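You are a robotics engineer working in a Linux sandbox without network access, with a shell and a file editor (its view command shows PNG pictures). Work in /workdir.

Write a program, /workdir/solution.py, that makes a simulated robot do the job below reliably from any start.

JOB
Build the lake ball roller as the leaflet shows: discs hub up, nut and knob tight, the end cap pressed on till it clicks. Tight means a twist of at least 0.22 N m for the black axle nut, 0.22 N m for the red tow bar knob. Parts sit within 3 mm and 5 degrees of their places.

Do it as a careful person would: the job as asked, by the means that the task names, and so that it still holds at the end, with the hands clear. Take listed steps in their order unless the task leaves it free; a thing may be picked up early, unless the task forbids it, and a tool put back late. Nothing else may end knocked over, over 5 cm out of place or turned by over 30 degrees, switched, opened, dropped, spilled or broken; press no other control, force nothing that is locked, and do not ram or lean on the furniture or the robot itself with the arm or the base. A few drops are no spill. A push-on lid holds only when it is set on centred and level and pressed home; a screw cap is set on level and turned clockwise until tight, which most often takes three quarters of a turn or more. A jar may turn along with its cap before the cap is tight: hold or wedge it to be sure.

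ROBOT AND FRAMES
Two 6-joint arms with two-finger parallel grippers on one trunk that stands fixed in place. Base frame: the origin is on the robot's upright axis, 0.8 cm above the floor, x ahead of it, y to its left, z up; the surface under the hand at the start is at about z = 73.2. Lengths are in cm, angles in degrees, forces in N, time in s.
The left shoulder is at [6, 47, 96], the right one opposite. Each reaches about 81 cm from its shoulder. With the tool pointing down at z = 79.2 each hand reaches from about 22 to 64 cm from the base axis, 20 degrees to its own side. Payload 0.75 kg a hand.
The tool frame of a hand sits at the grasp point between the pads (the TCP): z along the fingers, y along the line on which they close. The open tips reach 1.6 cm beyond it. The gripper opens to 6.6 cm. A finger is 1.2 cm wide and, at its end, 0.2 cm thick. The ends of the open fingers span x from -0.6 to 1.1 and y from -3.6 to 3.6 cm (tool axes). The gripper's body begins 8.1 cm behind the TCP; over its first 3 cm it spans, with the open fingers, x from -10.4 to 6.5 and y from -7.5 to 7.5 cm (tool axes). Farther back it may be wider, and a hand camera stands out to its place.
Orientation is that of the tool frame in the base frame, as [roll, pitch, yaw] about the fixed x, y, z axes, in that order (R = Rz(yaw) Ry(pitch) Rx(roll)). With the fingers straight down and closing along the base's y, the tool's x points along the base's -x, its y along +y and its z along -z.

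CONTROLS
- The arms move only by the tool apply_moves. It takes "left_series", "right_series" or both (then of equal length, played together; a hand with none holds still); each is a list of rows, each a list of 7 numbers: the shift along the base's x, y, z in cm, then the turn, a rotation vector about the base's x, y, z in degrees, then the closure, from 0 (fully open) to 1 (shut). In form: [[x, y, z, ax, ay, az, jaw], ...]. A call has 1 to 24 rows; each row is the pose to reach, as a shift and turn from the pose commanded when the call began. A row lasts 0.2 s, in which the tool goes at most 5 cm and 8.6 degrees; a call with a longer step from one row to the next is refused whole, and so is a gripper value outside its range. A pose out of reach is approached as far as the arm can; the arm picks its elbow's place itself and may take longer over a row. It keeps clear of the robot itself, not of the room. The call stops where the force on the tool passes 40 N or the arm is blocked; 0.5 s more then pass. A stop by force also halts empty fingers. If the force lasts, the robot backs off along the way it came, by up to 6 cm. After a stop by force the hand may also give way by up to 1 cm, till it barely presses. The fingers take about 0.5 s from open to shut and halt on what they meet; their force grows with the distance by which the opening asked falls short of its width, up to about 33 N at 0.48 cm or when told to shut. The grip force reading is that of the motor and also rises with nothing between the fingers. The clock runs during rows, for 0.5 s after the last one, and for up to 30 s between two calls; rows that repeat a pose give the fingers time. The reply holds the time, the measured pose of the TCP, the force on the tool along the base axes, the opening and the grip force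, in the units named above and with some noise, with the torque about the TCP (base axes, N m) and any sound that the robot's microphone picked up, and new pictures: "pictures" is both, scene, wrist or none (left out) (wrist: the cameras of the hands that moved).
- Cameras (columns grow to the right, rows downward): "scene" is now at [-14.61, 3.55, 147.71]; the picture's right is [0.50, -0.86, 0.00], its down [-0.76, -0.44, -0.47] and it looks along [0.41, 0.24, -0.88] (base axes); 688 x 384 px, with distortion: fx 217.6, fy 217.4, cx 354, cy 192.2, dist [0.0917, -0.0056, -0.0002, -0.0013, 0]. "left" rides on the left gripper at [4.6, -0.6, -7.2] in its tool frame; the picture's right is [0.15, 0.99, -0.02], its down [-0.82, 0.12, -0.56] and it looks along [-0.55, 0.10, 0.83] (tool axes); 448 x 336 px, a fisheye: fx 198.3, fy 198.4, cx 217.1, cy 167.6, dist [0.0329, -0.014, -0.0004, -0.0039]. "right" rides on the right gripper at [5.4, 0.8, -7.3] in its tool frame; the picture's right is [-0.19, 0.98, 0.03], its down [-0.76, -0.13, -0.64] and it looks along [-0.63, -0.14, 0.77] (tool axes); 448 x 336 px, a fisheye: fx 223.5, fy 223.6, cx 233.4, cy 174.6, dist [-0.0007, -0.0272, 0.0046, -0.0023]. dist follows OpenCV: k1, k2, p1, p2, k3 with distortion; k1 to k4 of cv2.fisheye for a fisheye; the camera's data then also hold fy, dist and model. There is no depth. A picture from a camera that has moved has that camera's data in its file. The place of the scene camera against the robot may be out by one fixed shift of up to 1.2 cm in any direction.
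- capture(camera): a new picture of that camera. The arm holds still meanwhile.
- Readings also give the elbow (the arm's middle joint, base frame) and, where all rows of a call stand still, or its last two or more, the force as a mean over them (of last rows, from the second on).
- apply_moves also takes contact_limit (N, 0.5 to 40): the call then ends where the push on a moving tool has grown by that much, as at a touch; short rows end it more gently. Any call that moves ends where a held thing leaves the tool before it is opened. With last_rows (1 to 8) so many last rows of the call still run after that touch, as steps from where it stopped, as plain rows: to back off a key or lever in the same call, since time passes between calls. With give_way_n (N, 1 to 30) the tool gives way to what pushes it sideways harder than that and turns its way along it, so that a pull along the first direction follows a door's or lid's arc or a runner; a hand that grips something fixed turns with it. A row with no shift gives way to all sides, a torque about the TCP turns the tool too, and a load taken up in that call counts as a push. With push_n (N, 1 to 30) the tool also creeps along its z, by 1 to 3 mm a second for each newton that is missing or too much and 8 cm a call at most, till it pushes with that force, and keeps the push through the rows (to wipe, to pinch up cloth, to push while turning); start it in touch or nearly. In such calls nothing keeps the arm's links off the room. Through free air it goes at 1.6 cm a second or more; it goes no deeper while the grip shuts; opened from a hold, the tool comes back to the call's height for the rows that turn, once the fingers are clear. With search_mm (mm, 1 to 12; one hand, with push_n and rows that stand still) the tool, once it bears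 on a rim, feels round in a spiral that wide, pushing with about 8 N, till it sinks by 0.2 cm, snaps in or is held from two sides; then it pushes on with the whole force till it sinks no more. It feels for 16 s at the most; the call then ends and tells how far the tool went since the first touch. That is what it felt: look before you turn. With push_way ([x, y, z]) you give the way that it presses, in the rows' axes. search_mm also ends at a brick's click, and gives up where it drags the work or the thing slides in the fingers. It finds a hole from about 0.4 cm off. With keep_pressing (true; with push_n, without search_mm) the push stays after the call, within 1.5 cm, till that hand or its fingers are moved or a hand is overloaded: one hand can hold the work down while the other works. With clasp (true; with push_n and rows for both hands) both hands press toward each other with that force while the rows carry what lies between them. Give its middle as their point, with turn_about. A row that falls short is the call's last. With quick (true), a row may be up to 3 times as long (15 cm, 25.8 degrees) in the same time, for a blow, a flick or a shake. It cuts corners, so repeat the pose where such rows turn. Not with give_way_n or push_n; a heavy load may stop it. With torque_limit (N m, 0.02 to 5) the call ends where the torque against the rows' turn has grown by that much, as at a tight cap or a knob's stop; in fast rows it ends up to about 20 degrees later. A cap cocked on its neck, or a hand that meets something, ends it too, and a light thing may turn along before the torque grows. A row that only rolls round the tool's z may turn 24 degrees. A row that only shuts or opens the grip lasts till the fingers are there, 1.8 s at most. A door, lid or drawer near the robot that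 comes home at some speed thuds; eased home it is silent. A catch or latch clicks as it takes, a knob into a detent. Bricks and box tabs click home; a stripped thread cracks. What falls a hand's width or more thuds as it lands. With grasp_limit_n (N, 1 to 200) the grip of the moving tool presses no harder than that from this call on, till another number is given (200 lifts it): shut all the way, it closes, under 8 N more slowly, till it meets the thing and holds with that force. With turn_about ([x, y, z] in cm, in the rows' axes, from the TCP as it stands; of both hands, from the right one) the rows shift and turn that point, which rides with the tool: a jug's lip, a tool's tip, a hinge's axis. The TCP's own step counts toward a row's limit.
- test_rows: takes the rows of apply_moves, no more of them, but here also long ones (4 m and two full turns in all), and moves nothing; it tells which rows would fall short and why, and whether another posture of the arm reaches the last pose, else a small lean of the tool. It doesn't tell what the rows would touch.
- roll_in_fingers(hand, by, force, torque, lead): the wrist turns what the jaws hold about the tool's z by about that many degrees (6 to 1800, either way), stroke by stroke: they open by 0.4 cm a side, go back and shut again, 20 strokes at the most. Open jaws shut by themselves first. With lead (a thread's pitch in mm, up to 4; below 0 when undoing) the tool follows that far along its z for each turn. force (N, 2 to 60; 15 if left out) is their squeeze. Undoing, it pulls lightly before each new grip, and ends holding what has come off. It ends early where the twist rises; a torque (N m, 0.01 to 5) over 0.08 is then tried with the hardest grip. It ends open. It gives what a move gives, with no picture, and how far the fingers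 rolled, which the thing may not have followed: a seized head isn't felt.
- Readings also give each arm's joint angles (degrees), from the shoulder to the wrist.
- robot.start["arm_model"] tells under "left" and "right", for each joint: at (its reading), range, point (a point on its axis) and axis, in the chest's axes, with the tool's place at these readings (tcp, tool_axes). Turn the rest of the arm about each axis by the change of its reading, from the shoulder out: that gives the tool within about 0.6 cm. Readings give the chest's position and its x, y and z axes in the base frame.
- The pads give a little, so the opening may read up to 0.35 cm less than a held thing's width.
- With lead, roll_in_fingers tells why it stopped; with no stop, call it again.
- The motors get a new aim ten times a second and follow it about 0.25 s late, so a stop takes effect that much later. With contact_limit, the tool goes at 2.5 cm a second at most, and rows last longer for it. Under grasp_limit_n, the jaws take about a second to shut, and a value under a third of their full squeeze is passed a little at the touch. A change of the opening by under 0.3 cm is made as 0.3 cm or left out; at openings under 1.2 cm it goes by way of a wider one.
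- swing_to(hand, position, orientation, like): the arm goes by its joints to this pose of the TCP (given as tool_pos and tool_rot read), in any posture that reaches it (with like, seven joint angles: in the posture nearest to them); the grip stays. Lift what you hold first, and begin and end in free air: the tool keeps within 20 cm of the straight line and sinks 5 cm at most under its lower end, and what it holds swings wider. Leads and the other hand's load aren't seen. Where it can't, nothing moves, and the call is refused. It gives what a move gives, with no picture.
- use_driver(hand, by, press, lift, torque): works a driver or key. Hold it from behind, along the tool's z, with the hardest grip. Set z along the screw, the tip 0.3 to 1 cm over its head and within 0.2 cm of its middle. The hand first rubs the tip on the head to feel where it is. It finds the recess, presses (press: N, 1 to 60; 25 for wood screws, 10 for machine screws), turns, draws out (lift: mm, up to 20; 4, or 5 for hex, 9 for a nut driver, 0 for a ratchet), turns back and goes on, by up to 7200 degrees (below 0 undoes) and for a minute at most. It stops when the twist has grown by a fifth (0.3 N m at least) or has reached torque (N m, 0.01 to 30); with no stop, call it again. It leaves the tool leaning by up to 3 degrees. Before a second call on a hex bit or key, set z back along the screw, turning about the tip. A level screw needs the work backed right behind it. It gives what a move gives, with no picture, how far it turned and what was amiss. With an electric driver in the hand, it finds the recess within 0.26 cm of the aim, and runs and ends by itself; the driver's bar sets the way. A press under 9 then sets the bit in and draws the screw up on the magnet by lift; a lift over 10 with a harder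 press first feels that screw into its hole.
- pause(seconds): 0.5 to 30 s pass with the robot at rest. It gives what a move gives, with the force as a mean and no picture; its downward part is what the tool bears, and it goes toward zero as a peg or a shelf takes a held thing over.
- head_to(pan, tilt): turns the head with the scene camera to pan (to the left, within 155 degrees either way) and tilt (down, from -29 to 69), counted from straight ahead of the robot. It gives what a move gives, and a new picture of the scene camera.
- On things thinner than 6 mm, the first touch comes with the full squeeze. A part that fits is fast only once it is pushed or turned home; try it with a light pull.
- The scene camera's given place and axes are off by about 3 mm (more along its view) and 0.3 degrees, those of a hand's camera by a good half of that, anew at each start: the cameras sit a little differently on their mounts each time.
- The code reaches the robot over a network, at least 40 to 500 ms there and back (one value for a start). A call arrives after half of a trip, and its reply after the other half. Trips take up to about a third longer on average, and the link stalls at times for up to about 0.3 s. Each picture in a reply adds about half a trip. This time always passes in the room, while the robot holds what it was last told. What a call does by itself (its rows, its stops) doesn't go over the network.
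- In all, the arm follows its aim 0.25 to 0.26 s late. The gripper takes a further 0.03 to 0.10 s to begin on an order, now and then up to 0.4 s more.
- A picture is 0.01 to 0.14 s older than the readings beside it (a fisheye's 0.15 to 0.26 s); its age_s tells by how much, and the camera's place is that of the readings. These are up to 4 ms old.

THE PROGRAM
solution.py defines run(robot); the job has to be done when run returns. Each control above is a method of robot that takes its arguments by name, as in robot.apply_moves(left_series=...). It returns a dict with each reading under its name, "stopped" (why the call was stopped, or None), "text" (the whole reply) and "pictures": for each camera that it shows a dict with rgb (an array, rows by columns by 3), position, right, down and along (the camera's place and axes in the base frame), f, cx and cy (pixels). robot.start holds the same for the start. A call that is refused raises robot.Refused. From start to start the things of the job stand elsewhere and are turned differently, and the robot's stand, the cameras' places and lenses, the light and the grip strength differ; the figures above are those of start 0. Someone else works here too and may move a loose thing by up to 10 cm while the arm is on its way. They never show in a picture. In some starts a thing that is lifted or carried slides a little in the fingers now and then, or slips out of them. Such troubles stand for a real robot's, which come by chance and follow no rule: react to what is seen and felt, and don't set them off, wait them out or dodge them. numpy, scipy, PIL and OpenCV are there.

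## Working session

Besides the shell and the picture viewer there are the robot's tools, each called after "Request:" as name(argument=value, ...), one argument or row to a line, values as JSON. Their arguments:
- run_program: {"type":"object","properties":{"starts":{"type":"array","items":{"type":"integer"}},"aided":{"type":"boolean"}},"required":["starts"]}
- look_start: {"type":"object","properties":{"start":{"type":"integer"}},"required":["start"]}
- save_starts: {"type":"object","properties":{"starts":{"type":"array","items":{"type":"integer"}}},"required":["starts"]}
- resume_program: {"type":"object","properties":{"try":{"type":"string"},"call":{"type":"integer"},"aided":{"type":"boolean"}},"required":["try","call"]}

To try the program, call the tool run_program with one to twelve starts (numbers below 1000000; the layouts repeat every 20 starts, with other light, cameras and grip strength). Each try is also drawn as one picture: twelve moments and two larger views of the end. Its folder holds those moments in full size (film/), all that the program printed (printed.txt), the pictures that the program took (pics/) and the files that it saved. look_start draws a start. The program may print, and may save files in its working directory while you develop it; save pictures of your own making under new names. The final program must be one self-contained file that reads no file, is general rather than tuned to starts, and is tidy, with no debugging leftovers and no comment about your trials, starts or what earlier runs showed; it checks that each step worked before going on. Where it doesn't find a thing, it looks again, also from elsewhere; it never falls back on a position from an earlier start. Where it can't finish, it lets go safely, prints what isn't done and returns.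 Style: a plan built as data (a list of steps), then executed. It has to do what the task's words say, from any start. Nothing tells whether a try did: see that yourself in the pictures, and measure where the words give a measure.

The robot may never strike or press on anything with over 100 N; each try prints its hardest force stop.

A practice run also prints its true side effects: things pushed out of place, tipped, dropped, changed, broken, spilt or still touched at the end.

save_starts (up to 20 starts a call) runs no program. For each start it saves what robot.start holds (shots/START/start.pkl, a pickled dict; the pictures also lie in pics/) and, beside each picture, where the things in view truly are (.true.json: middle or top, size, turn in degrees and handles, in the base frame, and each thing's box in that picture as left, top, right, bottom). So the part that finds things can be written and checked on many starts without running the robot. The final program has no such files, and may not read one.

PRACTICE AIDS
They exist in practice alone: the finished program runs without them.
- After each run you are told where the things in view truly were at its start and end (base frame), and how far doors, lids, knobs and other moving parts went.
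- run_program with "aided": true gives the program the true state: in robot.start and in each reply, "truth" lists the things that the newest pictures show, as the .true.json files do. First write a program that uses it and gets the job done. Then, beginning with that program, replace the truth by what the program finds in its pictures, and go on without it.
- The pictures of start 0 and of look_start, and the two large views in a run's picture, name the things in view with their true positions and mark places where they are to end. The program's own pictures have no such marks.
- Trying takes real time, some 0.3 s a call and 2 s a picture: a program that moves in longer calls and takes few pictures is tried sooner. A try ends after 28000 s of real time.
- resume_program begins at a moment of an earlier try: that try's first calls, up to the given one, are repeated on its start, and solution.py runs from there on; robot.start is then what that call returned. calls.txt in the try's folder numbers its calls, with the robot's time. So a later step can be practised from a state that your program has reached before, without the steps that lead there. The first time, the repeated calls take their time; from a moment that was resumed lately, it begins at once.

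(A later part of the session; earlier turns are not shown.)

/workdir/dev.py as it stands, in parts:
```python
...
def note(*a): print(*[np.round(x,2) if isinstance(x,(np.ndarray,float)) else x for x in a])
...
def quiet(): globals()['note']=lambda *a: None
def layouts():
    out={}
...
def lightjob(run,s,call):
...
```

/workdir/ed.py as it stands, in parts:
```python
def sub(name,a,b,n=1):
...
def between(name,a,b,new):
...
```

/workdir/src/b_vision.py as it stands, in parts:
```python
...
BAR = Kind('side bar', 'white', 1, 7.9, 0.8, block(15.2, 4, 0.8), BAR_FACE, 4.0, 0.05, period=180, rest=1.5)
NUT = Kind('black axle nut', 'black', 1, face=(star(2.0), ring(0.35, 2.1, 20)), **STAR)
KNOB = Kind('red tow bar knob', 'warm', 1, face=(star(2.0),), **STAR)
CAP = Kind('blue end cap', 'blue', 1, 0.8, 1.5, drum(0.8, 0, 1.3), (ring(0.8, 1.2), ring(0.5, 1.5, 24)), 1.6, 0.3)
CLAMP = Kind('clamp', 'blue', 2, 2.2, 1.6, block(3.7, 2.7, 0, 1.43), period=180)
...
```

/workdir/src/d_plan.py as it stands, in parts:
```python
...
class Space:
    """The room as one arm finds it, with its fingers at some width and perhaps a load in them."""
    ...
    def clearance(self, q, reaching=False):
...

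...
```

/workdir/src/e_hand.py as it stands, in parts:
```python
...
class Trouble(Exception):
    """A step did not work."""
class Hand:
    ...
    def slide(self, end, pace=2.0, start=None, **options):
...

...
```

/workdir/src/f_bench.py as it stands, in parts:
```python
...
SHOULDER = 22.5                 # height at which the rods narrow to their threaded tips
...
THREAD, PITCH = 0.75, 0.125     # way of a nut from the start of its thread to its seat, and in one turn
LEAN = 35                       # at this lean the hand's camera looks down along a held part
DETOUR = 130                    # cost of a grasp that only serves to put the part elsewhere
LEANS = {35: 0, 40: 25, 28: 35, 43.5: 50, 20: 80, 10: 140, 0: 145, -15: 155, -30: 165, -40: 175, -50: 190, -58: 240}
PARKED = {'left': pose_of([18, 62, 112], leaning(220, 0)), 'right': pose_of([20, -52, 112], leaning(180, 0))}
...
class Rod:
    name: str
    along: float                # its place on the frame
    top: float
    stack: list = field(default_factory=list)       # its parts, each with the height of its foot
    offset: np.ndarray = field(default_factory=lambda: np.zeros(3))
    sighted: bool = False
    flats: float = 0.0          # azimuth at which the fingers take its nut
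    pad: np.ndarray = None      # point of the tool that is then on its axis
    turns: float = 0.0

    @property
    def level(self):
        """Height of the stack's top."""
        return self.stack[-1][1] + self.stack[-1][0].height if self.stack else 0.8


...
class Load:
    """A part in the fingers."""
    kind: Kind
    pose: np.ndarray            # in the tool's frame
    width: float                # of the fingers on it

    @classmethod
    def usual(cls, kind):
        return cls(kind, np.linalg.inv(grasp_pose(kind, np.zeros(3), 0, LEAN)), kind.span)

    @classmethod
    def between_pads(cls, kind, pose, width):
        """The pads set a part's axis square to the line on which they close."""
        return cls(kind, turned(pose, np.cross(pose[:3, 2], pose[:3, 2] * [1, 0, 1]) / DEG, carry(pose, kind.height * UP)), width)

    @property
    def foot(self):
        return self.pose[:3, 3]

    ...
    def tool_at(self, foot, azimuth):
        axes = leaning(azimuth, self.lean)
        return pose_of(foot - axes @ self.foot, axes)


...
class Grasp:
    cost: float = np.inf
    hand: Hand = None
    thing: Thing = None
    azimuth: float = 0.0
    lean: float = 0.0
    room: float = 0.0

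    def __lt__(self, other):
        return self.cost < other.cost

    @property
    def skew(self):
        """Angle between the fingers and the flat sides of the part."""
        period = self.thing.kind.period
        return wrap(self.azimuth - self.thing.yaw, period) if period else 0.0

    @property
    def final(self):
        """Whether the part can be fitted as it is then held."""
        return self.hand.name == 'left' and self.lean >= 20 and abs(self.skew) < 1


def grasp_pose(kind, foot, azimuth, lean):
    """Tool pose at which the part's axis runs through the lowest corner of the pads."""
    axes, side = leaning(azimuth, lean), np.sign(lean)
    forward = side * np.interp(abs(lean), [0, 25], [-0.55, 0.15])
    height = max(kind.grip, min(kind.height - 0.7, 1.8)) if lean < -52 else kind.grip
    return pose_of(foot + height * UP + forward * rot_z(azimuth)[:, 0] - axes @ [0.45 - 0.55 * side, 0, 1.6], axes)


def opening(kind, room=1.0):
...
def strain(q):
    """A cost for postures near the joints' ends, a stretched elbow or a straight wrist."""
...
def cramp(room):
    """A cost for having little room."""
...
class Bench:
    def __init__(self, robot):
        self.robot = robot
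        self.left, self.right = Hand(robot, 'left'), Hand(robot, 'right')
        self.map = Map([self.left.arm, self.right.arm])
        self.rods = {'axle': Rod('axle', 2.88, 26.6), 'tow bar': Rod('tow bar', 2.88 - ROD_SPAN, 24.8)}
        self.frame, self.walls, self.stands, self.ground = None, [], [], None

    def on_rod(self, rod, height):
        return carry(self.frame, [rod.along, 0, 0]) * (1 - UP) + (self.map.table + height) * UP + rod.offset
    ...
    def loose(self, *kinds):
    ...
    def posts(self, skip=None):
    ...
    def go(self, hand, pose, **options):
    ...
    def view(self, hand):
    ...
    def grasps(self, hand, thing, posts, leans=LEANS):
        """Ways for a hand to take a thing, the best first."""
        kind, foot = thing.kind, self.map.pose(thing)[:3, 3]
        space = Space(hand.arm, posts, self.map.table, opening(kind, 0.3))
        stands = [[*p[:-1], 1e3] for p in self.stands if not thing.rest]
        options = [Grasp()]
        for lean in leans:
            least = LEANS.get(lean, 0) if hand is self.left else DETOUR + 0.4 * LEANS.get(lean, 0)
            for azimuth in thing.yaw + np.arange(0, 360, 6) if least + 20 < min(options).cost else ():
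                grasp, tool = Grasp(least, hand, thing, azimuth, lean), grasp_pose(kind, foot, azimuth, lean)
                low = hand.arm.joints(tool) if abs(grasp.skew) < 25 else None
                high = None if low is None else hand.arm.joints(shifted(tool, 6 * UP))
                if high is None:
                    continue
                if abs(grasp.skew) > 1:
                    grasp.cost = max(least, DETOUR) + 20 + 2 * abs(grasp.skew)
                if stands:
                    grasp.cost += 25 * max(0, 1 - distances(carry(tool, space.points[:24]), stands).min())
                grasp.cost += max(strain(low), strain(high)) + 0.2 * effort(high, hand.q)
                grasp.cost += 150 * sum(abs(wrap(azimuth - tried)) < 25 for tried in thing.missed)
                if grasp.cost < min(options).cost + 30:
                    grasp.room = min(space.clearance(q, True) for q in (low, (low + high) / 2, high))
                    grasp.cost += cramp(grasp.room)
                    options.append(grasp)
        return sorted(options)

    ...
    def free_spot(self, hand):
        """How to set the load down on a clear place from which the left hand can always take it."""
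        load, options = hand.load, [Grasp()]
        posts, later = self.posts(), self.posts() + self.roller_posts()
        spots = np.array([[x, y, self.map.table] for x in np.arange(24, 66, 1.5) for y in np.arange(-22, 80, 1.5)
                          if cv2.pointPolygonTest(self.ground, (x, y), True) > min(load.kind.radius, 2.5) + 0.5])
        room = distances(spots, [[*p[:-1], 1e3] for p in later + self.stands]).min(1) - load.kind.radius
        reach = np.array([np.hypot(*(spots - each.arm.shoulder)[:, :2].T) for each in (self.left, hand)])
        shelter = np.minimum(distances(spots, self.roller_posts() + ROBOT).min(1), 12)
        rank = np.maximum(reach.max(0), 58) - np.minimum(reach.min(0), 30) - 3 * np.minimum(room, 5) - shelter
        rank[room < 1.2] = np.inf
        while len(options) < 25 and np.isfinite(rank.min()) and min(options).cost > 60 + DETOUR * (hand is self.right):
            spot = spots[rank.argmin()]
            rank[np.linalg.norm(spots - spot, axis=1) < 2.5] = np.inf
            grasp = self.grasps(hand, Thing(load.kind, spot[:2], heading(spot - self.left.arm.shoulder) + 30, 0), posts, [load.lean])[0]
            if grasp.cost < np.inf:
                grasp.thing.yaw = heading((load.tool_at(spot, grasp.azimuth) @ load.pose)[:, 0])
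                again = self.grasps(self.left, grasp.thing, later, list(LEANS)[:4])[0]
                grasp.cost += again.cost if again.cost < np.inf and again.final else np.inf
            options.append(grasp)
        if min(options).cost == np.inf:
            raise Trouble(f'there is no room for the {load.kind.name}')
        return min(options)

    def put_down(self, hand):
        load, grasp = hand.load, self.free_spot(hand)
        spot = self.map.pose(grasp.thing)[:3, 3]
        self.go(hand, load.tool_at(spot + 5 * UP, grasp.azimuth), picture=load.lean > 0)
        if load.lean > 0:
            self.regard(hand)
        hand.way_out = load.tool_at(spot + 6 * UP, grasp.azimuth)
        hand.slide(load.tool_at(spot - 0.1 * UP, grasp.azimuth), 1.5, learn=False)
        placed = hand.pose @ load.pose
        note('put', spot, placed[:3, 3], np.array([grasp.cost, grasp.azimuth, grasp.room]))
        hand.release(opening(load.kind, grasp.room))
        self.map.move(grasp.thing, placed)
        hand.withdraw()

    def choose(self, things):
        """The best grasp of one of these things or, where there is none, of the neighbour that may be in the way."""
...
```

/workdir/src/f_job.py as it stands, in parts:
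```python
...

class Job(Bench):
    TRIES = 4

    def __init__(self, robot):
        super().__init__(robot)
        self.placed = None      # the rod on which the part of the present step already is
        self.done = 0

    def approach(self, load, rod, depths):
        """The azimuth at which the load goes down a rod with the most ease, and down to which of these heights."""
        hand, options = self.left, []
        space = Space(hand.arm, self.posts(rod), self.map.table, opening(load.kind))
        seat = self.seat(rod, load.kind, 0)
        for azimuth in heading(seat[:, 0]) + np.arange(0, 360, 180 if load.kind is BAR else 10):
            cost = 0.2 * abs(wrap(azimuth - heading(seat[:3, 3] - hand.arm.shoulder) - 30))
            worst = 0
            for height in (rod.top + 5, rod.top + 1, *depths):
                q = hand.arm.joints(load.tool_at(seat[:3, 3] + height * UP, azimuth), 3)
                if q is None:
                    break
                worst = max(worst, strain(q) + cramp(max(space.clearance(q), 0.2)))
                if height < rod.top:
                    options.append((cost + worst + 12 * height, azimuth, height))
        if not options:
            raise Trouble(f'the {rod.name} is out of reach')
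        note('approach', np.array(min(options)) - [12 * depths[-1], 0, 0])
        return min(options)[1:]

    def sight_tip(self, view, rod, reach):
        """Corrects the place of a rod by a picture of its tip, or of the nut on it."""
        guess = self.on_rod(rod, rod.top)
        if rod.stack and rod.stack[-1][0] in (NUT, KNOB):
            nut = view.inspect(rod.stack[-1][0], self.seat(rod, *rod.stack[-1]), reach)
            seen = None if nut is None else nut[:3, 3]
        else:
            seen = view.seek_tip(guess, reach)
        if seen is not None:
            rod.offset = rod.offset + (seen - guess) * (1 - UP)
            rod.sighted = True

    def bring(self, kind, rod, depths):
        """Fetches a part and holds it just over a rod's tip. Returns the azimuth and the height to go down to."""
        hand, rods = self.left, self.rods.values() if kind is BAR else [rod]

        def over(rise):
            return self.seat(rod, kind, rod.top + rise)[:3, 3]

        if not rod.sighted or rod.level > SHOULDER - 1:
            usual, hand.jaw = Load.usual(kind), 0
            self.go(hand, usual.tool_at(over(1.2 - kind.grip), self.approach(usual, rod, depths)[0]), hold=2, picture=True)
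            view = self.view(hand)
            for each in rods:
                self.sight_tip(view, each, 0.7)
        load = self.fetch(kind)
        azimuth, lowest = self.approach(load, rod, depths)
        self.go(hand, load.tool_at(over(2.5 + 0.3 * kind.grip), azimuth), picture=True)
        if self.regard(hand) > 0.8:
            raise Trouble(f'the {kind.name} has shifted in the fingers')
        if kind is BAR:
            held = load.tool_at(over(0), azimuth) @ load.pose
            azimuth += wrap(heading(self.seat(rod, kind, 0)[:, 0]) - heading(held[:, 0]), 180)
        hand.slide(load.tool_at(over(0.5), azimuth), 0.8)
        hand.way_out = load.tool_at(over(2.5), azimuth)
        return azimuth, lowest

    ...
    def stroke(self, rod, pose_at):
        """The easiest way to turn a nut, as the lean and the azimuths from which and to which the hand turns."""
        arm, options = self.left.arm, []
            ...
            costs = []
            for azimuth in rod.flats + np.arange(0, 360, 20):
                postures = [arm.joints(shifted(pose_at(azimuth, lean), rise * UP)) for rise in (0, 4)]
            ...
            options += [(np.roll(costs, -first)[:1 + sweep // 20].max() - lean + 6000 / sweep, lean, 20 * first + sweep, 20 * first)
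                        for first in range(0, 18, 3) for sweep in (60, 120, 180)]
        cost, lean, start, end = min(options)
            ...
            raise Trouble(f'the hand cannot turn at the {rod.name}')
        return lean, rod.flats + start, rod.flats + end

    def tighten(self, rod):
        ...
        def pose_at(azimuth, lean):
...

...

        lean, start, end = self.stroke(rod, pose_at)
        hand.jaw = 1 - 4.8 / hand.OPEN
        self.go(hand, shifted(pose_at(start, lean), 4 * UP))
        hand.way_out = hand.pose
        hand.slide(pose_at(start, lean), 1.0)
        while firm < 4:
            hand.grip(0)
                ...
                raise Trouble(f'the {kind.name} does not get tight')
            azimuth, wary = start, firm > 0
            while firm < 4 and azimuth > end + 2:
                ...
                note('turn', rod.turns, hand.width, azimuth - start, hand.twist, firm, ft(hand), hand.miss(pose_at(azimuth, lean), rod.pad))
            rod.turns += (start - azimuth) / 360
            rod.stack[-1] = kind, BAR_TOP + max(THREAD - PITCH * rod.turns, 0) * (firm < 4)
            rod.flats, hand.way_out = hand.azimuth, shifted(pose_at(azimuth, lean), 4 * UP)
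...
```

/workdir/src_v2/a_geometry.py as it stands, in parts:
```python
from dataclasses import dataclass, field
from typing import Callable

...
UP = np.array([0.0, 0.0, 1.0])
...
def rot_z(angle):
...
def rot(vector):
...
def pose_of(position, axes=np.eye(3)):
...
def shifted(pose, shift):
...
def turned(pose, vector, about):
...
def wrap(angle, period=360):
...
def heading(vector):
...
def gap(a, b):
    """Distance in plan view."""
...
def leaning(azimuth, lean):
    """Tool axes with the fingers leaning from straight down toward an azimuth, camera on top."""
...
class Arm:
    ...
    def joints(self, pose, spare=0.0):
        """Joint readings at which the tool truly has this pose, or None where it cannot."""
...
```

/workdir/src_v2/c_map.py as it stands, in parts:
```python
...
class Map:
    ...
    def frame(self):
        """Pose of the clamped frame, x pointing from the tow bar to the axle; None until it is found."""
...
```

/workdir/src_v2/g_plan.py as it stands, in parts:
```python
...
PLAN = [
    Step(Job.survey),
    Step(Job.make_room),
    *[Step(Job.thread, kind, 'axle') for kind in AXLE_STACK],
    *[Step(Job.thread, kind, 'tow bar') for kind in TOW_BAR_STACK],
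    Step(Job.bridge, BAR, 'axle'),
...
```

```bash
cd /workdir && cat dev.py ed.py t_app.py lv.py mkres.py nt.sh; ls runs | tail -30; df -h /workdir | tail -1
```

```text
import glob,pickle,sys,time,re,json
for f in sorted(glob.glob('/workdir/src/[a-g]_*.py')): exec(compile(open(f).read(),f,'exec'))
from lv import getlog,pics,reading,sheet
np.set_printoptions(precision=2,suppress=True,linewidth=220)
def mkarms(): return {'left':Arm('left',[6,47,96]),'right':Arm('right',[6,-47,96])}
def rpose(r,h): return pose_of(r[h+'_tool_pos'],Rotation.from_euler('xyz',r[h+'_tool_rot'],degrees=True).as_matrix())
def mkview(L,i,c,arms):
    p=L[i]['r']['pictures'][c]
    if c=='scene': return View(p)
    return View(p,arms[c],arms[c].read_joints(rpose(reading(L,i),c)))
def truth(run,s,which='start'):
    T={}
    for c in ('scene','left','right'):
        for t in json.load(open(f'/workdir/shots/{s%20}/pics/000_{c}.true.json'))['things']: T[tuple(t['centre'])]=t
    return list(T.values())
def draw(v,items,s=2,box=None):
    im=cv2.resize(v.rgb,None,fx=s,fy=s,interpolation=cv2.INTER_CUBIC)
    for pts,col in items:
        for u in v.project(pts): cv2.circle(im,tuple(np.int32((u+.5)*s-.5)),0 if s<3 else 1,col,-1)
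    return im
def survey(run,s):
    L=getlog(run,s); arms=mkarms(); M=Map(list(arms.values()))
    for i,c,p in pics(L):
        if i==0 or L[i]['tag']=='shape': continue
        v=mkview(L,i,c,arms); v.shown=M.add(v); v.i=i
    return M,arms,L
def note(*a): print(*[np.round(x,2) if isinstance(x,(np.ndarray,float)) else x for x in a])
_src=open('/workdir/logwrap.py').read(); exec(_src[_src.index('def restore'):])
class Fake:
    def __init__(s,start): s.start=start
def fakejob(run,s,call):
    L=getlog(run,s); d=pickle.load(open(f'/workdir/runs/{run:03d}_start{s}/state_{call:03d}.pkl','rb'))
    return restore(Fake(L[0]['r']),d),L
def quiet(): globals()['note']=lambda *a: None
def layouts():
    out={}
    for run in (22,23):
        for d in sorted(glob.glob(f'/workdir/runs/{run:03d}_start*')):
            s=int(d.split('start')[1]); out[s%20]=(run,s,int(sorted(glob.glob(d+'/state_*'))[1][-7:-4]))
    return dict(sorted(out.items()))
def lightjob(run,s,call):
    L=pickle.load(open(f'/workdir/runs/{run:03d}_start{s}/log00.pkl','rb')); job=restore(Fake(L[0]['r']),pickle.load(open(f'/workdir/runs/{run:03d}_start{s}/state_{call:03d}.pkl','rb')))
    i=[i for i,c,p in pics(L) if c=='scene'][1]; v=mkview(L,i,'scene',None); job.map.place_view(v); v.sort_colours(job.map.table)
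    job.look_round=lambda *a: v; job.survey(); return job
def sub(name,a,b,n=1):
    p='/workdir/src/'+name; s=open(p).read()
    assert s.count(a)>=1,(name,a[:60]); assert n!=1 or s.count(a)==1,('many',name,a[:60])
    open(p,'w').write(s.replace(a,b))
def between(name,a,b,new):
    p='/workdir/src/'+name; s=open(p).read(); i=s.index(a); j=s.index(b,i+1)
    open(p,'w').write(s[:i]+new+s[j:])
import dev
from dev import *
quiet()
for n,a in layouts().items():
    job=lightjob(*a); out=[]; last=[]
    for t in job.map.things: t.there=t.kind is CLAMP
    dev.note=lambda *a: last.append(a[1])
    for k,st in enumerate(PLAN[2:-1]):
        rod=job.rods[st.rod]; kind=st.kind
        depths=np.minimum(np.maximum(rod.top-kind.grip-np.array([4.5,5.5,6.5,7.5]),rod.level),max(21,rod.level)) if k<14 else [{BAR:22.5,CAP:25.7}.get(kind,24)]
        c=[]
        for lean in (35,43.5)+(52,60)*(kind is SLEEVE):
            load=Load(kind,np.linalg.inv(grasp_pose(kind,np.zeros(3),0,lean)),kind.span)
            try: job.approach(load,rod,depths); c.append(f'{last[-1][0]:.0f}')
            except Trouble: c.append('X')
            if c[0]!='X' and float(c[0])<70: break
        if len(c)>1: out.append(f'{k}{kind.name.split()[-1]} '+'/'.join(c))
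        rod.stack.append((kind,rod.level if k<14 else depths[0]))
    print(n,[round(gap(job.on_rod(r,0),(6,47))) for r in job.rods.values()],'; '.join(out),flush=True)
import pickle,glob,cv2,numpy as np,sys
def getlog(run,st="*"):
    d=glob.glob(f'/workdir/runs/{int(run):03d}_start{st}')[0]
    return [e for f in sorted(glob.glob(d+'/log*.pkl')) for e in pickle.load(open(f,'rb'))]
def pics(L): return [(i,c,p) for i,e in enumerate(L) for c,p in (e['r'].get('pictures') or {}).items()]
def sheet(ims,name,cols=3,s=1.4,labels=None):
    H=max(i.shape[0] for i in ims);W=max(i.shape[1] for i in ims);o=[]
    for k,i in enumerate(ims):
        z=np.zeros((H,W,3),np.uint8); z[:i.shape[0],:i.shape[1]]=i
        z=cv2.resize(z,None,fx=s,fy=s,interpolation=cv2.INTER_CUBIC)
        if labels is not None: cv2.putText(z,str(labels[k]),(4,16),0,0.55,(255,0,255),2)
        o.append(z)
    while len(o)%cols: o.append(o[0]*0)
    cv2.imwrite(f'/workdir/view/{name}.png',np.vstack([np.hstack(o[i:i+cols]) for i in range(0,len(o),cols)])[:,:,::-1])
def reading(L,i):
    while 'left_tool_pos' not in L[i]['r']: i-=1
    return L[i]['r']
# usage: mkres.py RUN START CALL [done] [extra.py]  -> solution.py that resumes from that checkpoint
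import sys,base64,glob,zlib
run,st,call=map(int,sys.argv[1:4]); done=sys.argv[4] if len(sys.argv)>4 else '-'
src=''.join(open(f).read() for f in sorted(glob.glob('/workdir/src/[a-g]_*.py')))
b=base64.b64encode(zlib.compress(open(f'/workdir/runs/{run:03d}_start{st}/state_{call:03d}.pkl','rb').read())).decode()
src+=f'''
def after(job): job.carry_out(PLAN)
{open(sys.argv[5]).read() if len(sys.argv)>5 else ''}
def run(robot):
    import base64, zlib
    job = restore(robot, _pk.loads(zlib.decompress(base64.b64decode('{b}'))))
    {'pass' if done=='-' else 'job.done = '+done}
    after(job)
'''
open('/workdir/solution.py','w').write(src+open('/workdir/logwrap.py').read())
# nt.sh RUN_DIR [grep pattern]: compact notes
grep -v '^ ' /workdir/runs/$1/notes.txt | sed '/settle/s/\] \[.*//' | grep -v 'settle [12]' | grep -E "${2:-.}" | tr -s ' ' | cut -c1-${3:-130}
020_start46
020_start47
020_start48
020_start49
020_start50
021_start50
022_start43
022_start45
022_start51
022_start52
022_start53
022_start54
022_start55
022_start56
022_start57
022_start58
022_start59
022_start60
023_start43
023_start45
023_start59
023_start60
023_start61
023_start62
023_start64
023_start66
023_start67
023_start68
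023_start69
023_start70
/dev/vda        252G  5.5G   76G   7% /
```

```bash
cd /workdir && export OMP_NUM_THREADS=1 && cat > t_far.py <<'EOF'
import dev
from dev import *
quiet()
for n in (4,5,19):
    job=lightjob(*layouts()[n]); last=[]
    for t in job.map.things: t.there=t.kind is CLAMP
    print(n,[ (job.on_rod(r,0), round(gap(job.on_rod(r,0),(6,47)))) for r in job.rods.values()], heading(job.frame[:,0]))
    dev.note=lambda *a: last.append(a[1])
    for k,st in enumerate(PLAN[2:-1]):
        rod=job.rods[st.rod]; kind=st.kind
        depths=np.minimum(np.maximum(rod.top-kind.grip-np.array([4.5,5.5,6.5,7.5]),rod.level),max(21,rod.level)) if k<14 else [{BAR:22.5,CAP:25.7}.get(kind,24)]
        c=[]
        if k>=9:
          for lean in (-50,-40,-30,20,28,35,40,43.5,48,52,60,70):
            load=Load(kind,np.linalg.inv(grasp_pose(kind,np.zeros(3),0,lean)),kind.span)
            try: job.approach(load,rod,depths); c.append(f'{lean}:{last[-1][0]:.0f}@{wrap(last[-1][1]):.0f}')
            except Trouble: c.append(f'{lean}:X')
          print('  ',k,kind.name,' '.join(c))
        rod.stack.append((kind,rod.level if k<14 else depths[0]))
EOF
python3 t_far.py
```

```text
4 [(array([60.14, 24.02, 73.89]), 59), (array([59.19, 14.77, 73.89]), 62)] 84.16190234532094
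   9 orange disc -50:27@110 -40:29@120 -30:40@150 20:X 28:26@0 35:8@0 40:8@10 43.5:7@10 48:7@10 52:9@10 60:9@10 70:7@10
   10 white bush -50:84@90 -40:86@100 -30:88@110 20:X 28:68@10 35:68@10 40:68@10 43.5:68@10 48:68@10 52:68@10 60:69@10 70:68@10
   11 grey sleeve -50:86@-170 -40:99@160 -30:X 20:X 28:X 35:X 40:66@0 43.5:60@0 48:57@10 52:54@10 60:33@20 70:30@20
   12 yellow bobbin -50:101@-160 -40:112@150 -30:100@150 20:X 28:94@-10 35:86@-20 40:84@10 43.5:84@10 48:74@20 52:74@20 60:59@30 70:48@30
   13 grey sleeve -50:67@-170 -40:81@160 -30:X 20:X 28:X 35:X 40:50@0 43.5:43@0 48:38@10 52:35@10 60:33@10 70:30@20
   14 side bar -50:X -40:X -30:X 20:X 28:X 35:X 40:X 43.5:X 48:X 52:X 60:76@-96 70:54@-96
   15 red tow bar knob -50:62@-160 -40:51@110 -30:68@140 20:X 28:70@-50 35:32@-10 40:31@0 43.5:31@0 48:31@0 52:31@0 60:31@0 70:35@0
   16 black axle nut -50:45@100 -40:49@110 -30:55@130 20:X 28:32@0 35:31@10 40:31@10 43.5:31@10 48:31@10 52:31@10 60:31@10 70:37@10
   17 blue end cap -50:29@110 -40:31@120 -30:38@150 20:X 28:24@0 35:9@10 40:9@10 43.5:9@10 48:9@10 52:9@10 60:9@10 70:9@10
5 [(array([49.07, 12.37, 73.51]), 55), (array([50.14,  3.13, 73.51]), 62)] 96.59277817110738
   9 orange disc -50:24@80 -40:26@90 -30:30@100 20:24@-10 28:7@-10 35:7@-10 40:7@-10 43.5:7@-10 48:8@0 52:8@0 60:8@0 70:7@-10
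   10 white bush -50:83@70 -40:83@70 -30:85@80 20:68@-10 28:68@-10 35:68@-10 40:68@-10 43.5:68@-10 48:69@0 52:69@0 60:69@0 70:68@-10
   11 grey sleeve -50:100@170 -40:120@160 -30:X 20:X 28:X 35:1492@-60 40:79@-20 43.5:75@-10 48:66@-10 52:70@-10 60:72@10 70:72@10
   12 yellow bobbin -50:118@-180 -40:109@170 -30:127@160 20:X 28:124@-60 35:75@-10 40:76@-10 43.5:80@-10 48:86@-20 52:93@-10 60:99@10 70:98@20
   13 grey sleeve -50:82@170 -40:103@160 -30:X 20:X 28:X 35:1475@-60 40:62@-20 43.5:58@-10 48:49@-10 52:52@-10 60:52@10 70:54@10
   14 side bar -50:29@97 -40:29@97 -30:66@97 20:X 28:58@-83 35:30@-83 40:21@-83 43.5:21@-83 48:21@-83 52:21@-83 60:22@-83 70:26@-83
   15 red tow bar knob -50:64@-180 -40:59@130 -30:73@130 20:X 28:62@-60 35:32@-20 40:32@-10 43.5:32@-10 48:32@-10 52:32@-10 60:32@-10 70:38@0
   16 black axle nut -50:44@80 -40:44@80 -30:44@90 20:31@-10 28:31@-10 35:31@-10 40:31@-10 43.5:31@-10 48:31@-10 52:31@-10 60:32@-10 70:34@-10
   17 blue end cap -50:26@80 -40:28@90 -30:30@100 20:22@-10 28:8@-10 35:8@-10 40:8@-10 43.5:8@-10 48:8@-10 52:8@-10 60:9@-10 70:9@-10
19 [(array([54.6 , 22.53, 73.77]), 54), (array([55.17, 13.25, 73.77]), 60)] 93.50417229219562
   9 orange disc -50:24@90 -40:24@90 -30:28@110 20:10@0 28:7@0 35:7@0 40:8@10 43.5:8@10 48:8@10 52:8@10 60:8@10 70:7@0
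   10 white bush -50:81@70 -40:83@80 -30:83@80 20:69@0 28:68@0 35:68@0 40:68@0 43.5:69@10 48:69@10 52:69@10 60:69@10 70:68@0
   11 grey sleeve -50:83@-160 -40:95@170 -30:151@150 20:X 28:102@-20 35:62@-10 40:60@0 43.5:61@0 48:59@20 52:55@20 60:44@20 70:33@30
   12 yellow bobbin -50:111@-150 -40:108@160 -30:98@160 20:98@-20 28:71@-20 35:72@-20 40:79@-10 43.5:82@-10 48:80@30 52:76@30 60:76@30 70:62@40
   13 grey sleeve -50:74@-170 -40:77@170 -30:134@150 20:X 28:85@-20 35:44@-10 40:42@0 43.5:44@0 48:43@10 52:37@20 60:36@20 70:32@30
   14 side bar -50:26@94 -40:31@94 -30:59@94 20:X 28:64@-86 35:42@-86 40:30@-86 43.5:24@-86 48:24@-86 52:24@-86 60:24@-86 70:29@-86
   15 red tow bar knob -50:62@-160 -40:53@120 -30:53@120 20:68@-20 28:32@-10 35:32@0 40:32@0 43.5:32@0 48:32@0 52:32@0 60:32@0 70:36@0
   16 black axle nut -50:41@80 -40:42@90 -30:44@100 20:31@0 28:31@0 35:31@0 40:31@0 43.5:31@0 48:32@10 52:32@10 60:32@10 70:35@0
   17 blue end cap -50:26@90 -40:26@90 -30:29@100 20:9@0 28:9@0 35:9@0 40:9@0 43.5:9@0 48:9@0 52:10@10 60:10@10 70:9@0
```

```bash
cd /workdir && export OMP_NUM_THREADS=1 && cat > t_far2.py <<'EOF'
import dev
from dev import *
quiet()
for n in (4,5,19):
    job=lightjob(*layouts()[n]); last=[]
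    if n==4: print(job.robot.start['arm_model']['left']['range'])
    for t in job.map.things: t.there=t.kind is CLAMP
    dev.note=lambda *a: last.append(a[1])
    arm=job.left.arm
    for k,st in enumerate(PLAN[2:-1]):
        rod=job.rods[st.rod]; kind=st.kind
        if kind is BAR and n==4:
            seat=job.seat(rod,kind,0); az=heading(seat[:,0])+180
            for lean in (35,40,43.5,48):
                load=Load(kind,np.linalg.inv(grasp_pose(kind,np.zeros(3),0,lean)),kind.span)
                for bank in (0,4,8,12):
                    o=[]
                    for h in (31.6,29.1,27.1,25,22.5):
                        f=seat[:3,3]+h*UP; p=turned(load.tool_at(f,az),bank*rot_z(az)[:,0],f); q=arm.joints(p,-14)
                        o.append('X' if q is None else f'{q[2]:.0f}')
                    print(lean,bank,o)
        rod.stack.append((kind,rod.level if k<14 else {BAR:22.5,CAP:25.7}.get(kind,24)))
        if kind in (NUT,KNOB):
            pad=np.array([.3,0,1.]); o=[]
            for rod.flats in range(0,60,10):
                try: job.stroke(rod,lambda az,lean: pose_of(job.on_rod(rod, rod.stack[-1][1] + 1.5), leaning(az, lean)) @ pose_of(-pad))
                except Trouble: pass
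                c=last[-1]; o.append(f'{c[0]:.0f}/{c[1]:.0f}/{c[2]-c[3]:.0f}')
            print(n,kind.name,o)
EOF
python3 t_far2.py
```

```text
[[-175.0, 175.0], [-104.0, 70.0], [0.0, 0.0], [2.0, 178.0], [-175.0, 175.0], [-105.0, 126.0], [-175.0, 175.0]]
35 0 ['X', 'X', 'X', 'X', '29']
35 4 ['X', 'X', '23', '33', '40']
35 8 ['X', '29', '37', '43', '48']
35 12 ['30', '40', '46', '50', '55']
40 0 ['X', 'X', 'X', '27', '35']
40 4 ['X', '19', '31', '38', '44']
40 8 ['20', '35', '41', '46', '51']
40 12 ['35', '44', '48', '53', '57']
43.5 0 ['X', 'X', '22', '32', '39']
43.5 4 ['X', '27', '35', '41', '46']
43.5 8 ['27', '38', '43', '48', '52']
43.5 12 ['38', '46', '50', '54', '58']
48 0 ['X', '18', '30', '37', '42']
48 4 ['18', '33', '39', '44', '49']
48 8 ['33', '41', '46', '50', '54']
48 12 ['41', '48', '52', '56', '59']
4 red tow bar knob ['165/-43/60', '180/-43/60', '213/-43/60', 'inf/-43/60', '203/-43/60', '175/-43/60']
4 black axle nut ['155/-36/60', '151/-36/60', '163/-36/60', '170/-43/120', '151/-43/120', '167/-43/60']
5 red tow bar knob ['188/-43/60', '234/-43/60', 'inf/-43/60', '198/-43/60', '178/-43/60', '171/-43/60']
5 black axle nut ['141/-29/60', '135/-43/120', '116/-36/120', '126/-43/120', '145/-29/60', '139/-29/60']
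19 red tow bar knob ['161/-43/60', '168/-43/60', '181/-43/120', '187/-43/120', '170/-43/60', '160/-36/60']
19 black axle nut ['139/-22/60', '139/-29/60', '125/-29/120', '108/-36/120', '119/-36/120', '139/-29/60']
```

```bash
cd /workdir && export OMP_NUM_THREADS=1 && rm -rf src_v3 && cp -r src src_v3 && cat > tmp_a.py <<'EOF'
from ed import *
sub('f_bench.py',"43.5: 50, 20: 80,","43.5: 50, 48: 60, 20: 80,")
sub('f_bench.py','''    width: float                # of the fingers on it

    @classmethod
    def usual(cls, kind):
        return cls(kind, np.linalg.inv(grasp_pose(kind, np.zeros(3), 0, LEAN)), kind.span)
''','''    width: float                # of the fingers on it
    bank: float = 0.0           # sideways tilt at which it is carried, to reach farther

    @classmethod
    def usual(cls, kind, lean):
        return cls(kind, np.linalg.inv(grasp_pose(kind, np.zeros(3), 0, lean)), kind.span)
''')
sub('f_bench.py',"        axes = leaning(azimuth, self.lean)\n","        axes = rot(self.bank * rot_z(azimuth)[:, 0]) @ leaning(azimuth, self.lean)\n")
sub('f_bench.py',"LEAN = 35                       # at this lean the hand's camera looks down along a held part\n","")
sub('f_bench.py',"LEANS = {35","# Cost of each lean of a grasp; at the first, the hand's camera looks down along the part.\nLEANS = {35")
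between('f_bench.py','''
    @property
    def final(self):''','\n\ndef grasp_pose','')
sub('f_bench.py',"    room: float = 0.0\n\n    def __lt__","    room: float = 0.0\n    final: bool = False         # whether the part can be fitted as it is then held\n\n    def __lt__")
sub('f_bench.py',"self.ground = None, [], [], None\n","self.ground = None, [], [], None\n        self.awkward = {}       # by kind and lean: the extra cost of fitting a part that is held so\n")
sub('f_bench.py','''            least = LEANS.get(lean, 0) if hand is self.left else DETOUR + 0.4 * LEANS.get(lean, 0)
''','''            least = LEANS.get(lean, 0)
            least = least + self.awkward.get((kind, lean), 0) if hand is self.left else DETOUR + 0.4 * least
''')
sub('f_bench.py','''                if stands:
                    grasp.cost''','''                grasp.final = grasp.cost < DETOUR
                if stands:
                    grasp.cost''')
sub('f_bench.py',"list(LEANS)[:4]","list(LEANS)[:5]")
sub('f_bench.py',"again.cost if again.cost < np.inf and again.final else np.inf","again.cost if again.final else np.inf")
sub('f_bench.py',"        load, grasp = hand.load, self.free_spot(hand)\n","        hand.load.bank = 0\n        load, grasp = hand.load, self.free_spot(hand)\n")
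between('f_job.py','    def approach(','    def sight_tip','''    def approach(self, load, rod, depths):
        """The easiest way down a rod for a load: its cost, azimuth and bank, and the lowest of these heights that it gets to."""
        arm, options = self.left.arm, [(np.inf, 0, 0, 0)]
        space = Space(arm, self.posts(rod), self.map.table, opening(load.kind))
        seat = self.seat(rod, load.kind, 0)
        for turn, bank in product((0, 180), range(-8, 9, 2)) if load.kind is BAR else product(range(0, 360, 10), [0]):
            azimuth, banked, worst = heading(seat[:, 0]) + turn, replace(load, bank=bank), 0
            cost = 0.2 * abs(wrap(azimuth - heading(seat[:3, 3] - arm.shoulder) - 30)) + 15 * abs(bank)
            for height in (rod.top + hover(load.kind), rod.top + 1, *depths):
                q = arm.joints(banked.tool_at(seat[:3, 3] + height * UP, azimuth), 3)
                if q is None:
                    break
                worst = max(worst, strain(q) + cramp(max(space.clearance(q), 0.2)))
                if height < rod.top:
                    options.append((cost + worst + 12 * height, azimuth, bank, height))
        return min(options)

''')
between('f_job.py','''        if not rod.sighted or rod.level''','''            view = self.view(hand)''','''        ways = {lean: self.approach(Load.usual(kind, lean), rod, depths) for lean in LEANS if LEANS[lean] < DETOUR}
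        best = min(ways, key=lambda lean: ways[lean][0] + LEANS[lean])
        least, azimuth, bank, _ = ways[best]
        if np.isinf(least):
            raise Trouble(f'the {rod.name} is out of reach')
        self.awkward = {(kind, lean): np.clip(way[0] - least, 0, DETOUR) for lean, way in ways.items()}
        if not rod.sighted or rod.level > SHOULDER - 1:
            usual, hand.jaw = replace(Load.usual(kind, best), bank=bank), 0
            self.go(hand, usual.tool_at(over(1.2 - kind.grip), azimuth), hold=2, picture=True)
''')
sub('f_job.py','''        azimuth, lowest = self.approach(load, rod, depths)
        self.go(hand, load.tool_at(over(2.5 + 0.3 * kind.grip), azimuth), picture=True)
''','''        cost, azimuth, load.bank, lowest = self.approach(load, rod, depths)
        note('approach', np.array([cost - 12 * depths[-1], azimuth, load.bank, lowest, load.lean]))
        if cost > least + 600:
            raise Trouble(f'the {kind.name} does not get to the {rod.name} as it is held')
        self.go(hand, load.tool_at(over(hover(kind)), azimuth), picture=True)
''')
sub('f_job.py','''

class Job(Bench):''','''

def hover(kind):
    """Height over a rod's tip at which a part arrives."""
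    return 2.5 + 0.3 * kind.grip


class Job(Bench):''')
sub('a_geometry.py',"from dataclasses import dataclass, field\n","from dataclasses import dataclass, field, replace\nfrom itertools import product\n")
sub('f_job.py',"for azimuth in rod.flats + np.arange(0, 360, 20):","for azimuth in range(0, 360, 20):")
sub('f_job.py',"for first in range(0, 18, 3) for sweep","for first in range(18) for sweep")
sub('f_job.py',"return lean, rod.flats + start, rod.flats + end","return lean, start, end")
sub('f_job.py','''        hand.jaw = 1 - 4.8 / hand.OPEN
        self.go(hand, shifted(pose_at(start, lean), 4 * UP))
        hand.way_out = hand.pose
        hand.slide(pose_at(start, lean), 1.0)
''','''        begin, hand.jaw = start - (start - rod.flats) % 60, 1 - 4.8 / hand.OPEN
        self.go(hand, shifted(pose_at(begin, lean), 4 * UP))
        hand.way_out = hand.pose
        hand.slide(pose_at(begin, lean), 1.0)
''')
sub('f_job.py',"azimuth, wary = start, firm > 0","azimuth, wary = begin, firm > 0")
sub('f_job.py',"            rod.turns += (start - azimuth) / 360\n","            rod.turns, begin = rod.turns + (begin - azimuth) / 360, start\n")
EOF
python3 tmp_a.py && cat > t_app.py <<'EOF'
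import dev
from dev import *
quiet()
Ls=layouts()
for n in map(int,sys.argv[1:]):
    job=lightjob(*Ls[n]); t0=time.time()
    for k,st in enumerate(PLAN[2:-1]):
        rod=job.rods[st.rod]; kind=st.kind
        depths=np.minimum(np.maximum(rod.top-kind.grip-np.array([4.5,5.5,6.5,7.5]),rod.level),max(21,rod.level)) if k<14 else [{BAR:22.5,CAP:25.7}.get(kind,24)]
        if k>10:
            ways={lean: job.approach(Load.usual(kind, lean), rod, depths) for lean in LEANS if LEANS[lean] < DETOUR}
            best = min(ways, key=lambda lean: ways[lean][0] + LEANS[lean]); least=ways[best][0]
            job.awkward = {(kind, lean): np.clip(way[0] - least, 0, DETOUR) for lean, way in ways.items()}
            g=job.choose(job.loose(kind)); g.thing.there=False
            print(n,kind.name,best,np.array(ways[best])-[12*depths[-1],0,0,0],np.array(list(job.awkward.values())).round(),g.hand.name,round(g.cost),g.lean,g.final,round(time.time()-t0))
        else: job.loose(kind)[0].there=False
        rod.stack.append((kind,rod.level if k<14 else depths[0]))
EOF
python3 t_app.py 4 5 19 0
```

```text
4 grey sleeve 35 [ 82.27 350.     0.    13.3 ] [  0.   0. 130.   0.   0. 130.] left 14 35 True 0
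4 yellow bobbin 35 [83.85 10.    0.   20.1 ] [  0.   0.   5.   0.   0. 130.] left 51 35 True 1
4 grey sleeve 35 [ 64.87 350.     0.    13.3 ] [  0.   0. 130.   0.   0. 130.] left 52 35 True 1
4 side bar 48 [128.75 264.16   4.    22.5 ] [130.  57. 130.  30.   0. 130.] left 88 48 True 1
4 red tow bar knob 35 [30.85  0.    0.   24.  ] [  0.   0.  14.   0.   0. 130.] right 153 35 False 1
4 black axle nut 35 [31.21 10.    0.   24.  ] [ 0.  0.  0.  0.  0. 20.] right 152 35 False 2
4 blue end cap 35 [ 8.83 10.    0.   25.7 ] [ 0.  0.  1.  0.  0. 37.] left 26 35 True 2
5 grey sleeve 40 [ 79.45 340.     0.    14.3 ] [130.   0. 130.   0.   0. 130.] right 153 35 False 1
5 yellow bobbin 35 [ 74.92 350.     0.    20.1 ] [  0.   1.   3.   5.  11. 130.] left 66 35 True 1
5 grey sleeve 40 [ 62.05 340.     0.    14.3 ] [130.   0. 130.   0.   0. 130.] right 151 35 False 1
5 side bar 35 [ 21.09 276.59   0.    22.5 ] [ 0.  0. 19.  0.  0. 76.] left 15 35 True 1
5 red tow bar knob 35 [ 31.67 340.     0.    24.  ] [  0.   0.  14.   0.   0. 130.] left 53 35 True 2
5 black axle nut 35 [ 30.88 350.     0.    24.  ] [0. 0. 0. 0. 0. 0.] right 149 35 False 2
5 blue end cap 35 [  8.47 350.     0.    25.7 ] [0. 0. 0. 0. 0. 0.] right 153 35 False 3
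19 grey sleeve 35 [ 59.83 350.     0.    14.3 ] [  0.   0.  34.   1.   0. 130.] right 272 48 False 2
19 yellow bobbin 35 [ 72.  340.    0.   20.1] [0. 7. 0. 5. 4. 5.] right 172 35 False 2
19 grey sleeve 35 [ 42.43 350.     0.    14.3 ] [  0.   0.  34.   1.   0. 130.] right 156 35 False 3
19 side bar 35 [ 28.67 273.5    0.    22.5 ] [ 0.  0. 17.  0.  0. 45.] left 15 35 True 3
19 red tow bar knob 35 [31.51  0.    0.   24.  ] [ 0.  0.  0.  0.  0. 15.] right 155 35 False 3
19 black axle nut 35 [31.26  0.    0.   24.  ] [0. 0. 0. 0. 1. 0.] left 42 35 True 4
19 blue end cap 35 [ 8.88  0.    0.   25.7 ] [0. 0. 0. 0. 0. 0.] left 37 35 True 4
0 grey sleeve 35 [44.38 30.    0.   11.3 ] [ 0.  0. 14.  0.  0. 12.] left 22 35 True 1
0 yellow bobbin 35 [35.28 50.    0.   17.1 ] [0. 0. 2. 0. 0. 9.] left 55 35 True 2
0 grey sleeve 35 [39.01 30.    0.   12.75] [0. 0. 2. 0. 0. 0.] left 20 35 True 2
0 side bar 35 [ 27.12 263.43   0.    22.5 ] [0. 0. 0. 0. 0. 7.] left 23 35 True 2
0 red tow bar knob 35 [30.68  0.    0.   24.  ] [0. 0. 0. 0. 1. 0.] left 76 35 True 3
0 black axle nut 35 [30.63 10.    0.   24.  ] [0. 0. 0. 0. 1. 0.] left 32 35 True 3
0 blue end cap 35 [ 8.25 10.    0.   25.7 ] [0. 0. 0. 0. 0. 0.] left 19 35 True 4
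```

```bash
cd /workdir && export OMP_NUM_THREADS=1 && cat > tmp_a.py <<'EOF'
from ed import *
sub('f_job.py',"+ 15 * abs(bank)","+ 10 * abs(bank)")
sub('f_job.py',"worst = max(worst, strain(q) +","worst = max(worst, 2 * strain(q) +")
sub('f_job.py',"self.approach(Load.usual(kind, lean), rod, depths) for","self.approach(Load.usual(kind, lean - 2), rod, depths) for")
EOF
python3 tmp_a.py; python3 t_app.py 4 5 | grep -E 'sleeve|bar '; grep -H "slipped" runs/02*/notes.txt | cut -c1-150; grep -H "STOP" runs/02[23]*/notes.txt | grep -v -i "torque\|touch" | cut -c1-220 | head -20
```

```text
4 grey sleeve 40 [ 79.79 350.     0.    13.3 ] [ 51.   0. 130.   0.   0. 130.] left 39 40 True 0
4 grey sleeve 40 [ 62.39 350.     0.    13.3 ] [ 46.   0. 130.   0.   0. 130.] left 56 40 True 1
4 side bar 40 [184.3  264.16   8.    22.5 ] [130.   0. 130.   0.   0. 130.] left 39 40 True 1
4 red tow bar knob 35 [31.84  0.    0.   24.  ] [  0.   0.  42.   0.   0. 130.] right 153 35 False 1
5 grey sleeve 40 [ 90.71 340.     0.    14.3 ] [130.   0. 130.   0.   0. 130.] right 153 35 False 0
5 grey sleeve 40 [ 73.31 340.     0.    14.3 ] [130.   0. 130.   0.   0. 130.] right 151 35 False 1
5 side bar 35 [ 21.09 276.59   0.    22.5 ] [  0.   0.  38.   0.   0. 112.] left 15 35 True 1
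5 red tow bar knob 35 [ 31.67 340.     0.    24.  ] [  0.   0.  38.   0.   0. 130.] left 53 35 True 2
runs/022_start60/notes.txt:368 TROUBLE the side bar slipped out of the fingers
runs/023_start59/notes.txt:248 TROUBLE the orange disc slipped out of the fingers
runs/023_start68/notes.txt:52 TROUBLE the red tow bar knob slipped out of the fingers
runs/023_start69/notes.txt:68 TROUBLE the orange disc slipped out of the fingers
runs/023_start69/notes.txt:132 TROUBLE the green disc slipped out of the fingers
runs/022_start43/notes.txt:382 STOP stopped in row 3 (left hand): the force on the tool changed by as much as was asked; the commanded pose now lies on the row's line, as far along as the tool got
runs/022_start45/notes.txt:47 STOP stopped in row 7 (left hand): the force on the tool passed its limit at 76 N (the readings are from after the stop); the commanded pose is now the measured one
runs/022_start45/notes.txt:48 STOP stopped in row 4 (left hand): the force on the tool passed its limit at 40 N (the readings are from after the stop); the commanded pose is now the measured one
runs/022_start45/notes.txt:49 STOP stopped in row 4 (left hand): the force on the tool passed its limit at 40 N (the readings are from after the stop); the commanded pose is now the measured one
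runs/022_start45/notes.txt:122 STOP stopped in row 4 (left hand): the force on the tool passed its limit at 49 N (the readings are from after the stop); the commanded pose is now the measured one
runs/022_start45/notes.txt:209 STOP stopped in row 2 (left hand): the force on the tool changed by as much as was asked; the commanded pose now lies on the row's line, as far along as the tool got
runs/022_start60/notes.txt:365 STOP stopped in row 2 (left hand): the force on the tool changed by as much as was asked; the commanded pose now lies on the row's line, as far along as the tool got
runs/022_start60/notes.txt:368 STOP stopped in row 4 (left hand): the held thing left the tool; the commanded pose is now the measured one
runs/023_start45/notes.txt:353 STOP stopped in row 14 (left hand): the force on the tool changed by as much as was asked; the commanded pose now lies on the row's line, as far along as the tool got
runs/023_start45/notes.txt:372 STOP stopped in row 13 (left hand): the force on the tool changed by as much as was asked; the commanded pose now lies on the row's line, as far along as the tool got
runs/023_start45/notes.txt:409 STOP stopped in row 13 (left hand): the force on the tool changed by as much as was asked; the commanded pose now lies on the row's line, as far along as the tool got
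runs/023_start45/notes.txt:446 STOP stopped in row 13 (left hand): the force on the tool changed by as much as was asked; the commanded pose now lies on the row's line, as far along as the tool got
runs/023_start59/notes.txt:247 STOP stopped in row 7 (left hand): the held thing left the tool; the commanded pose is now the measured one
runs/023_start59/notes.txt:842 STOP left hand out of reach, approached as far as the arm can
runs/023_start68/notes.txt:51 STOP stopped in row 6 (left hand): the held thing left the tool; the commanded pose is now the measured one
runs/023_start68/notes.txt:444 STOP left hand out of reach, approached as far as the arm can
runs/023_start68/notes.txt:457 STOP left hand out of reach, approached as far as the arm can
runs/023_start68/notes.txt:459 STOP left hand out of reach, approached as far as the arm can
runs/023_start68/notes.txt:481 STOP left hand out of reach, approached as far as the arm can
runs/023_start68/notes.txt:483 STOP left hand out of reach, approached as far as the arm can
```

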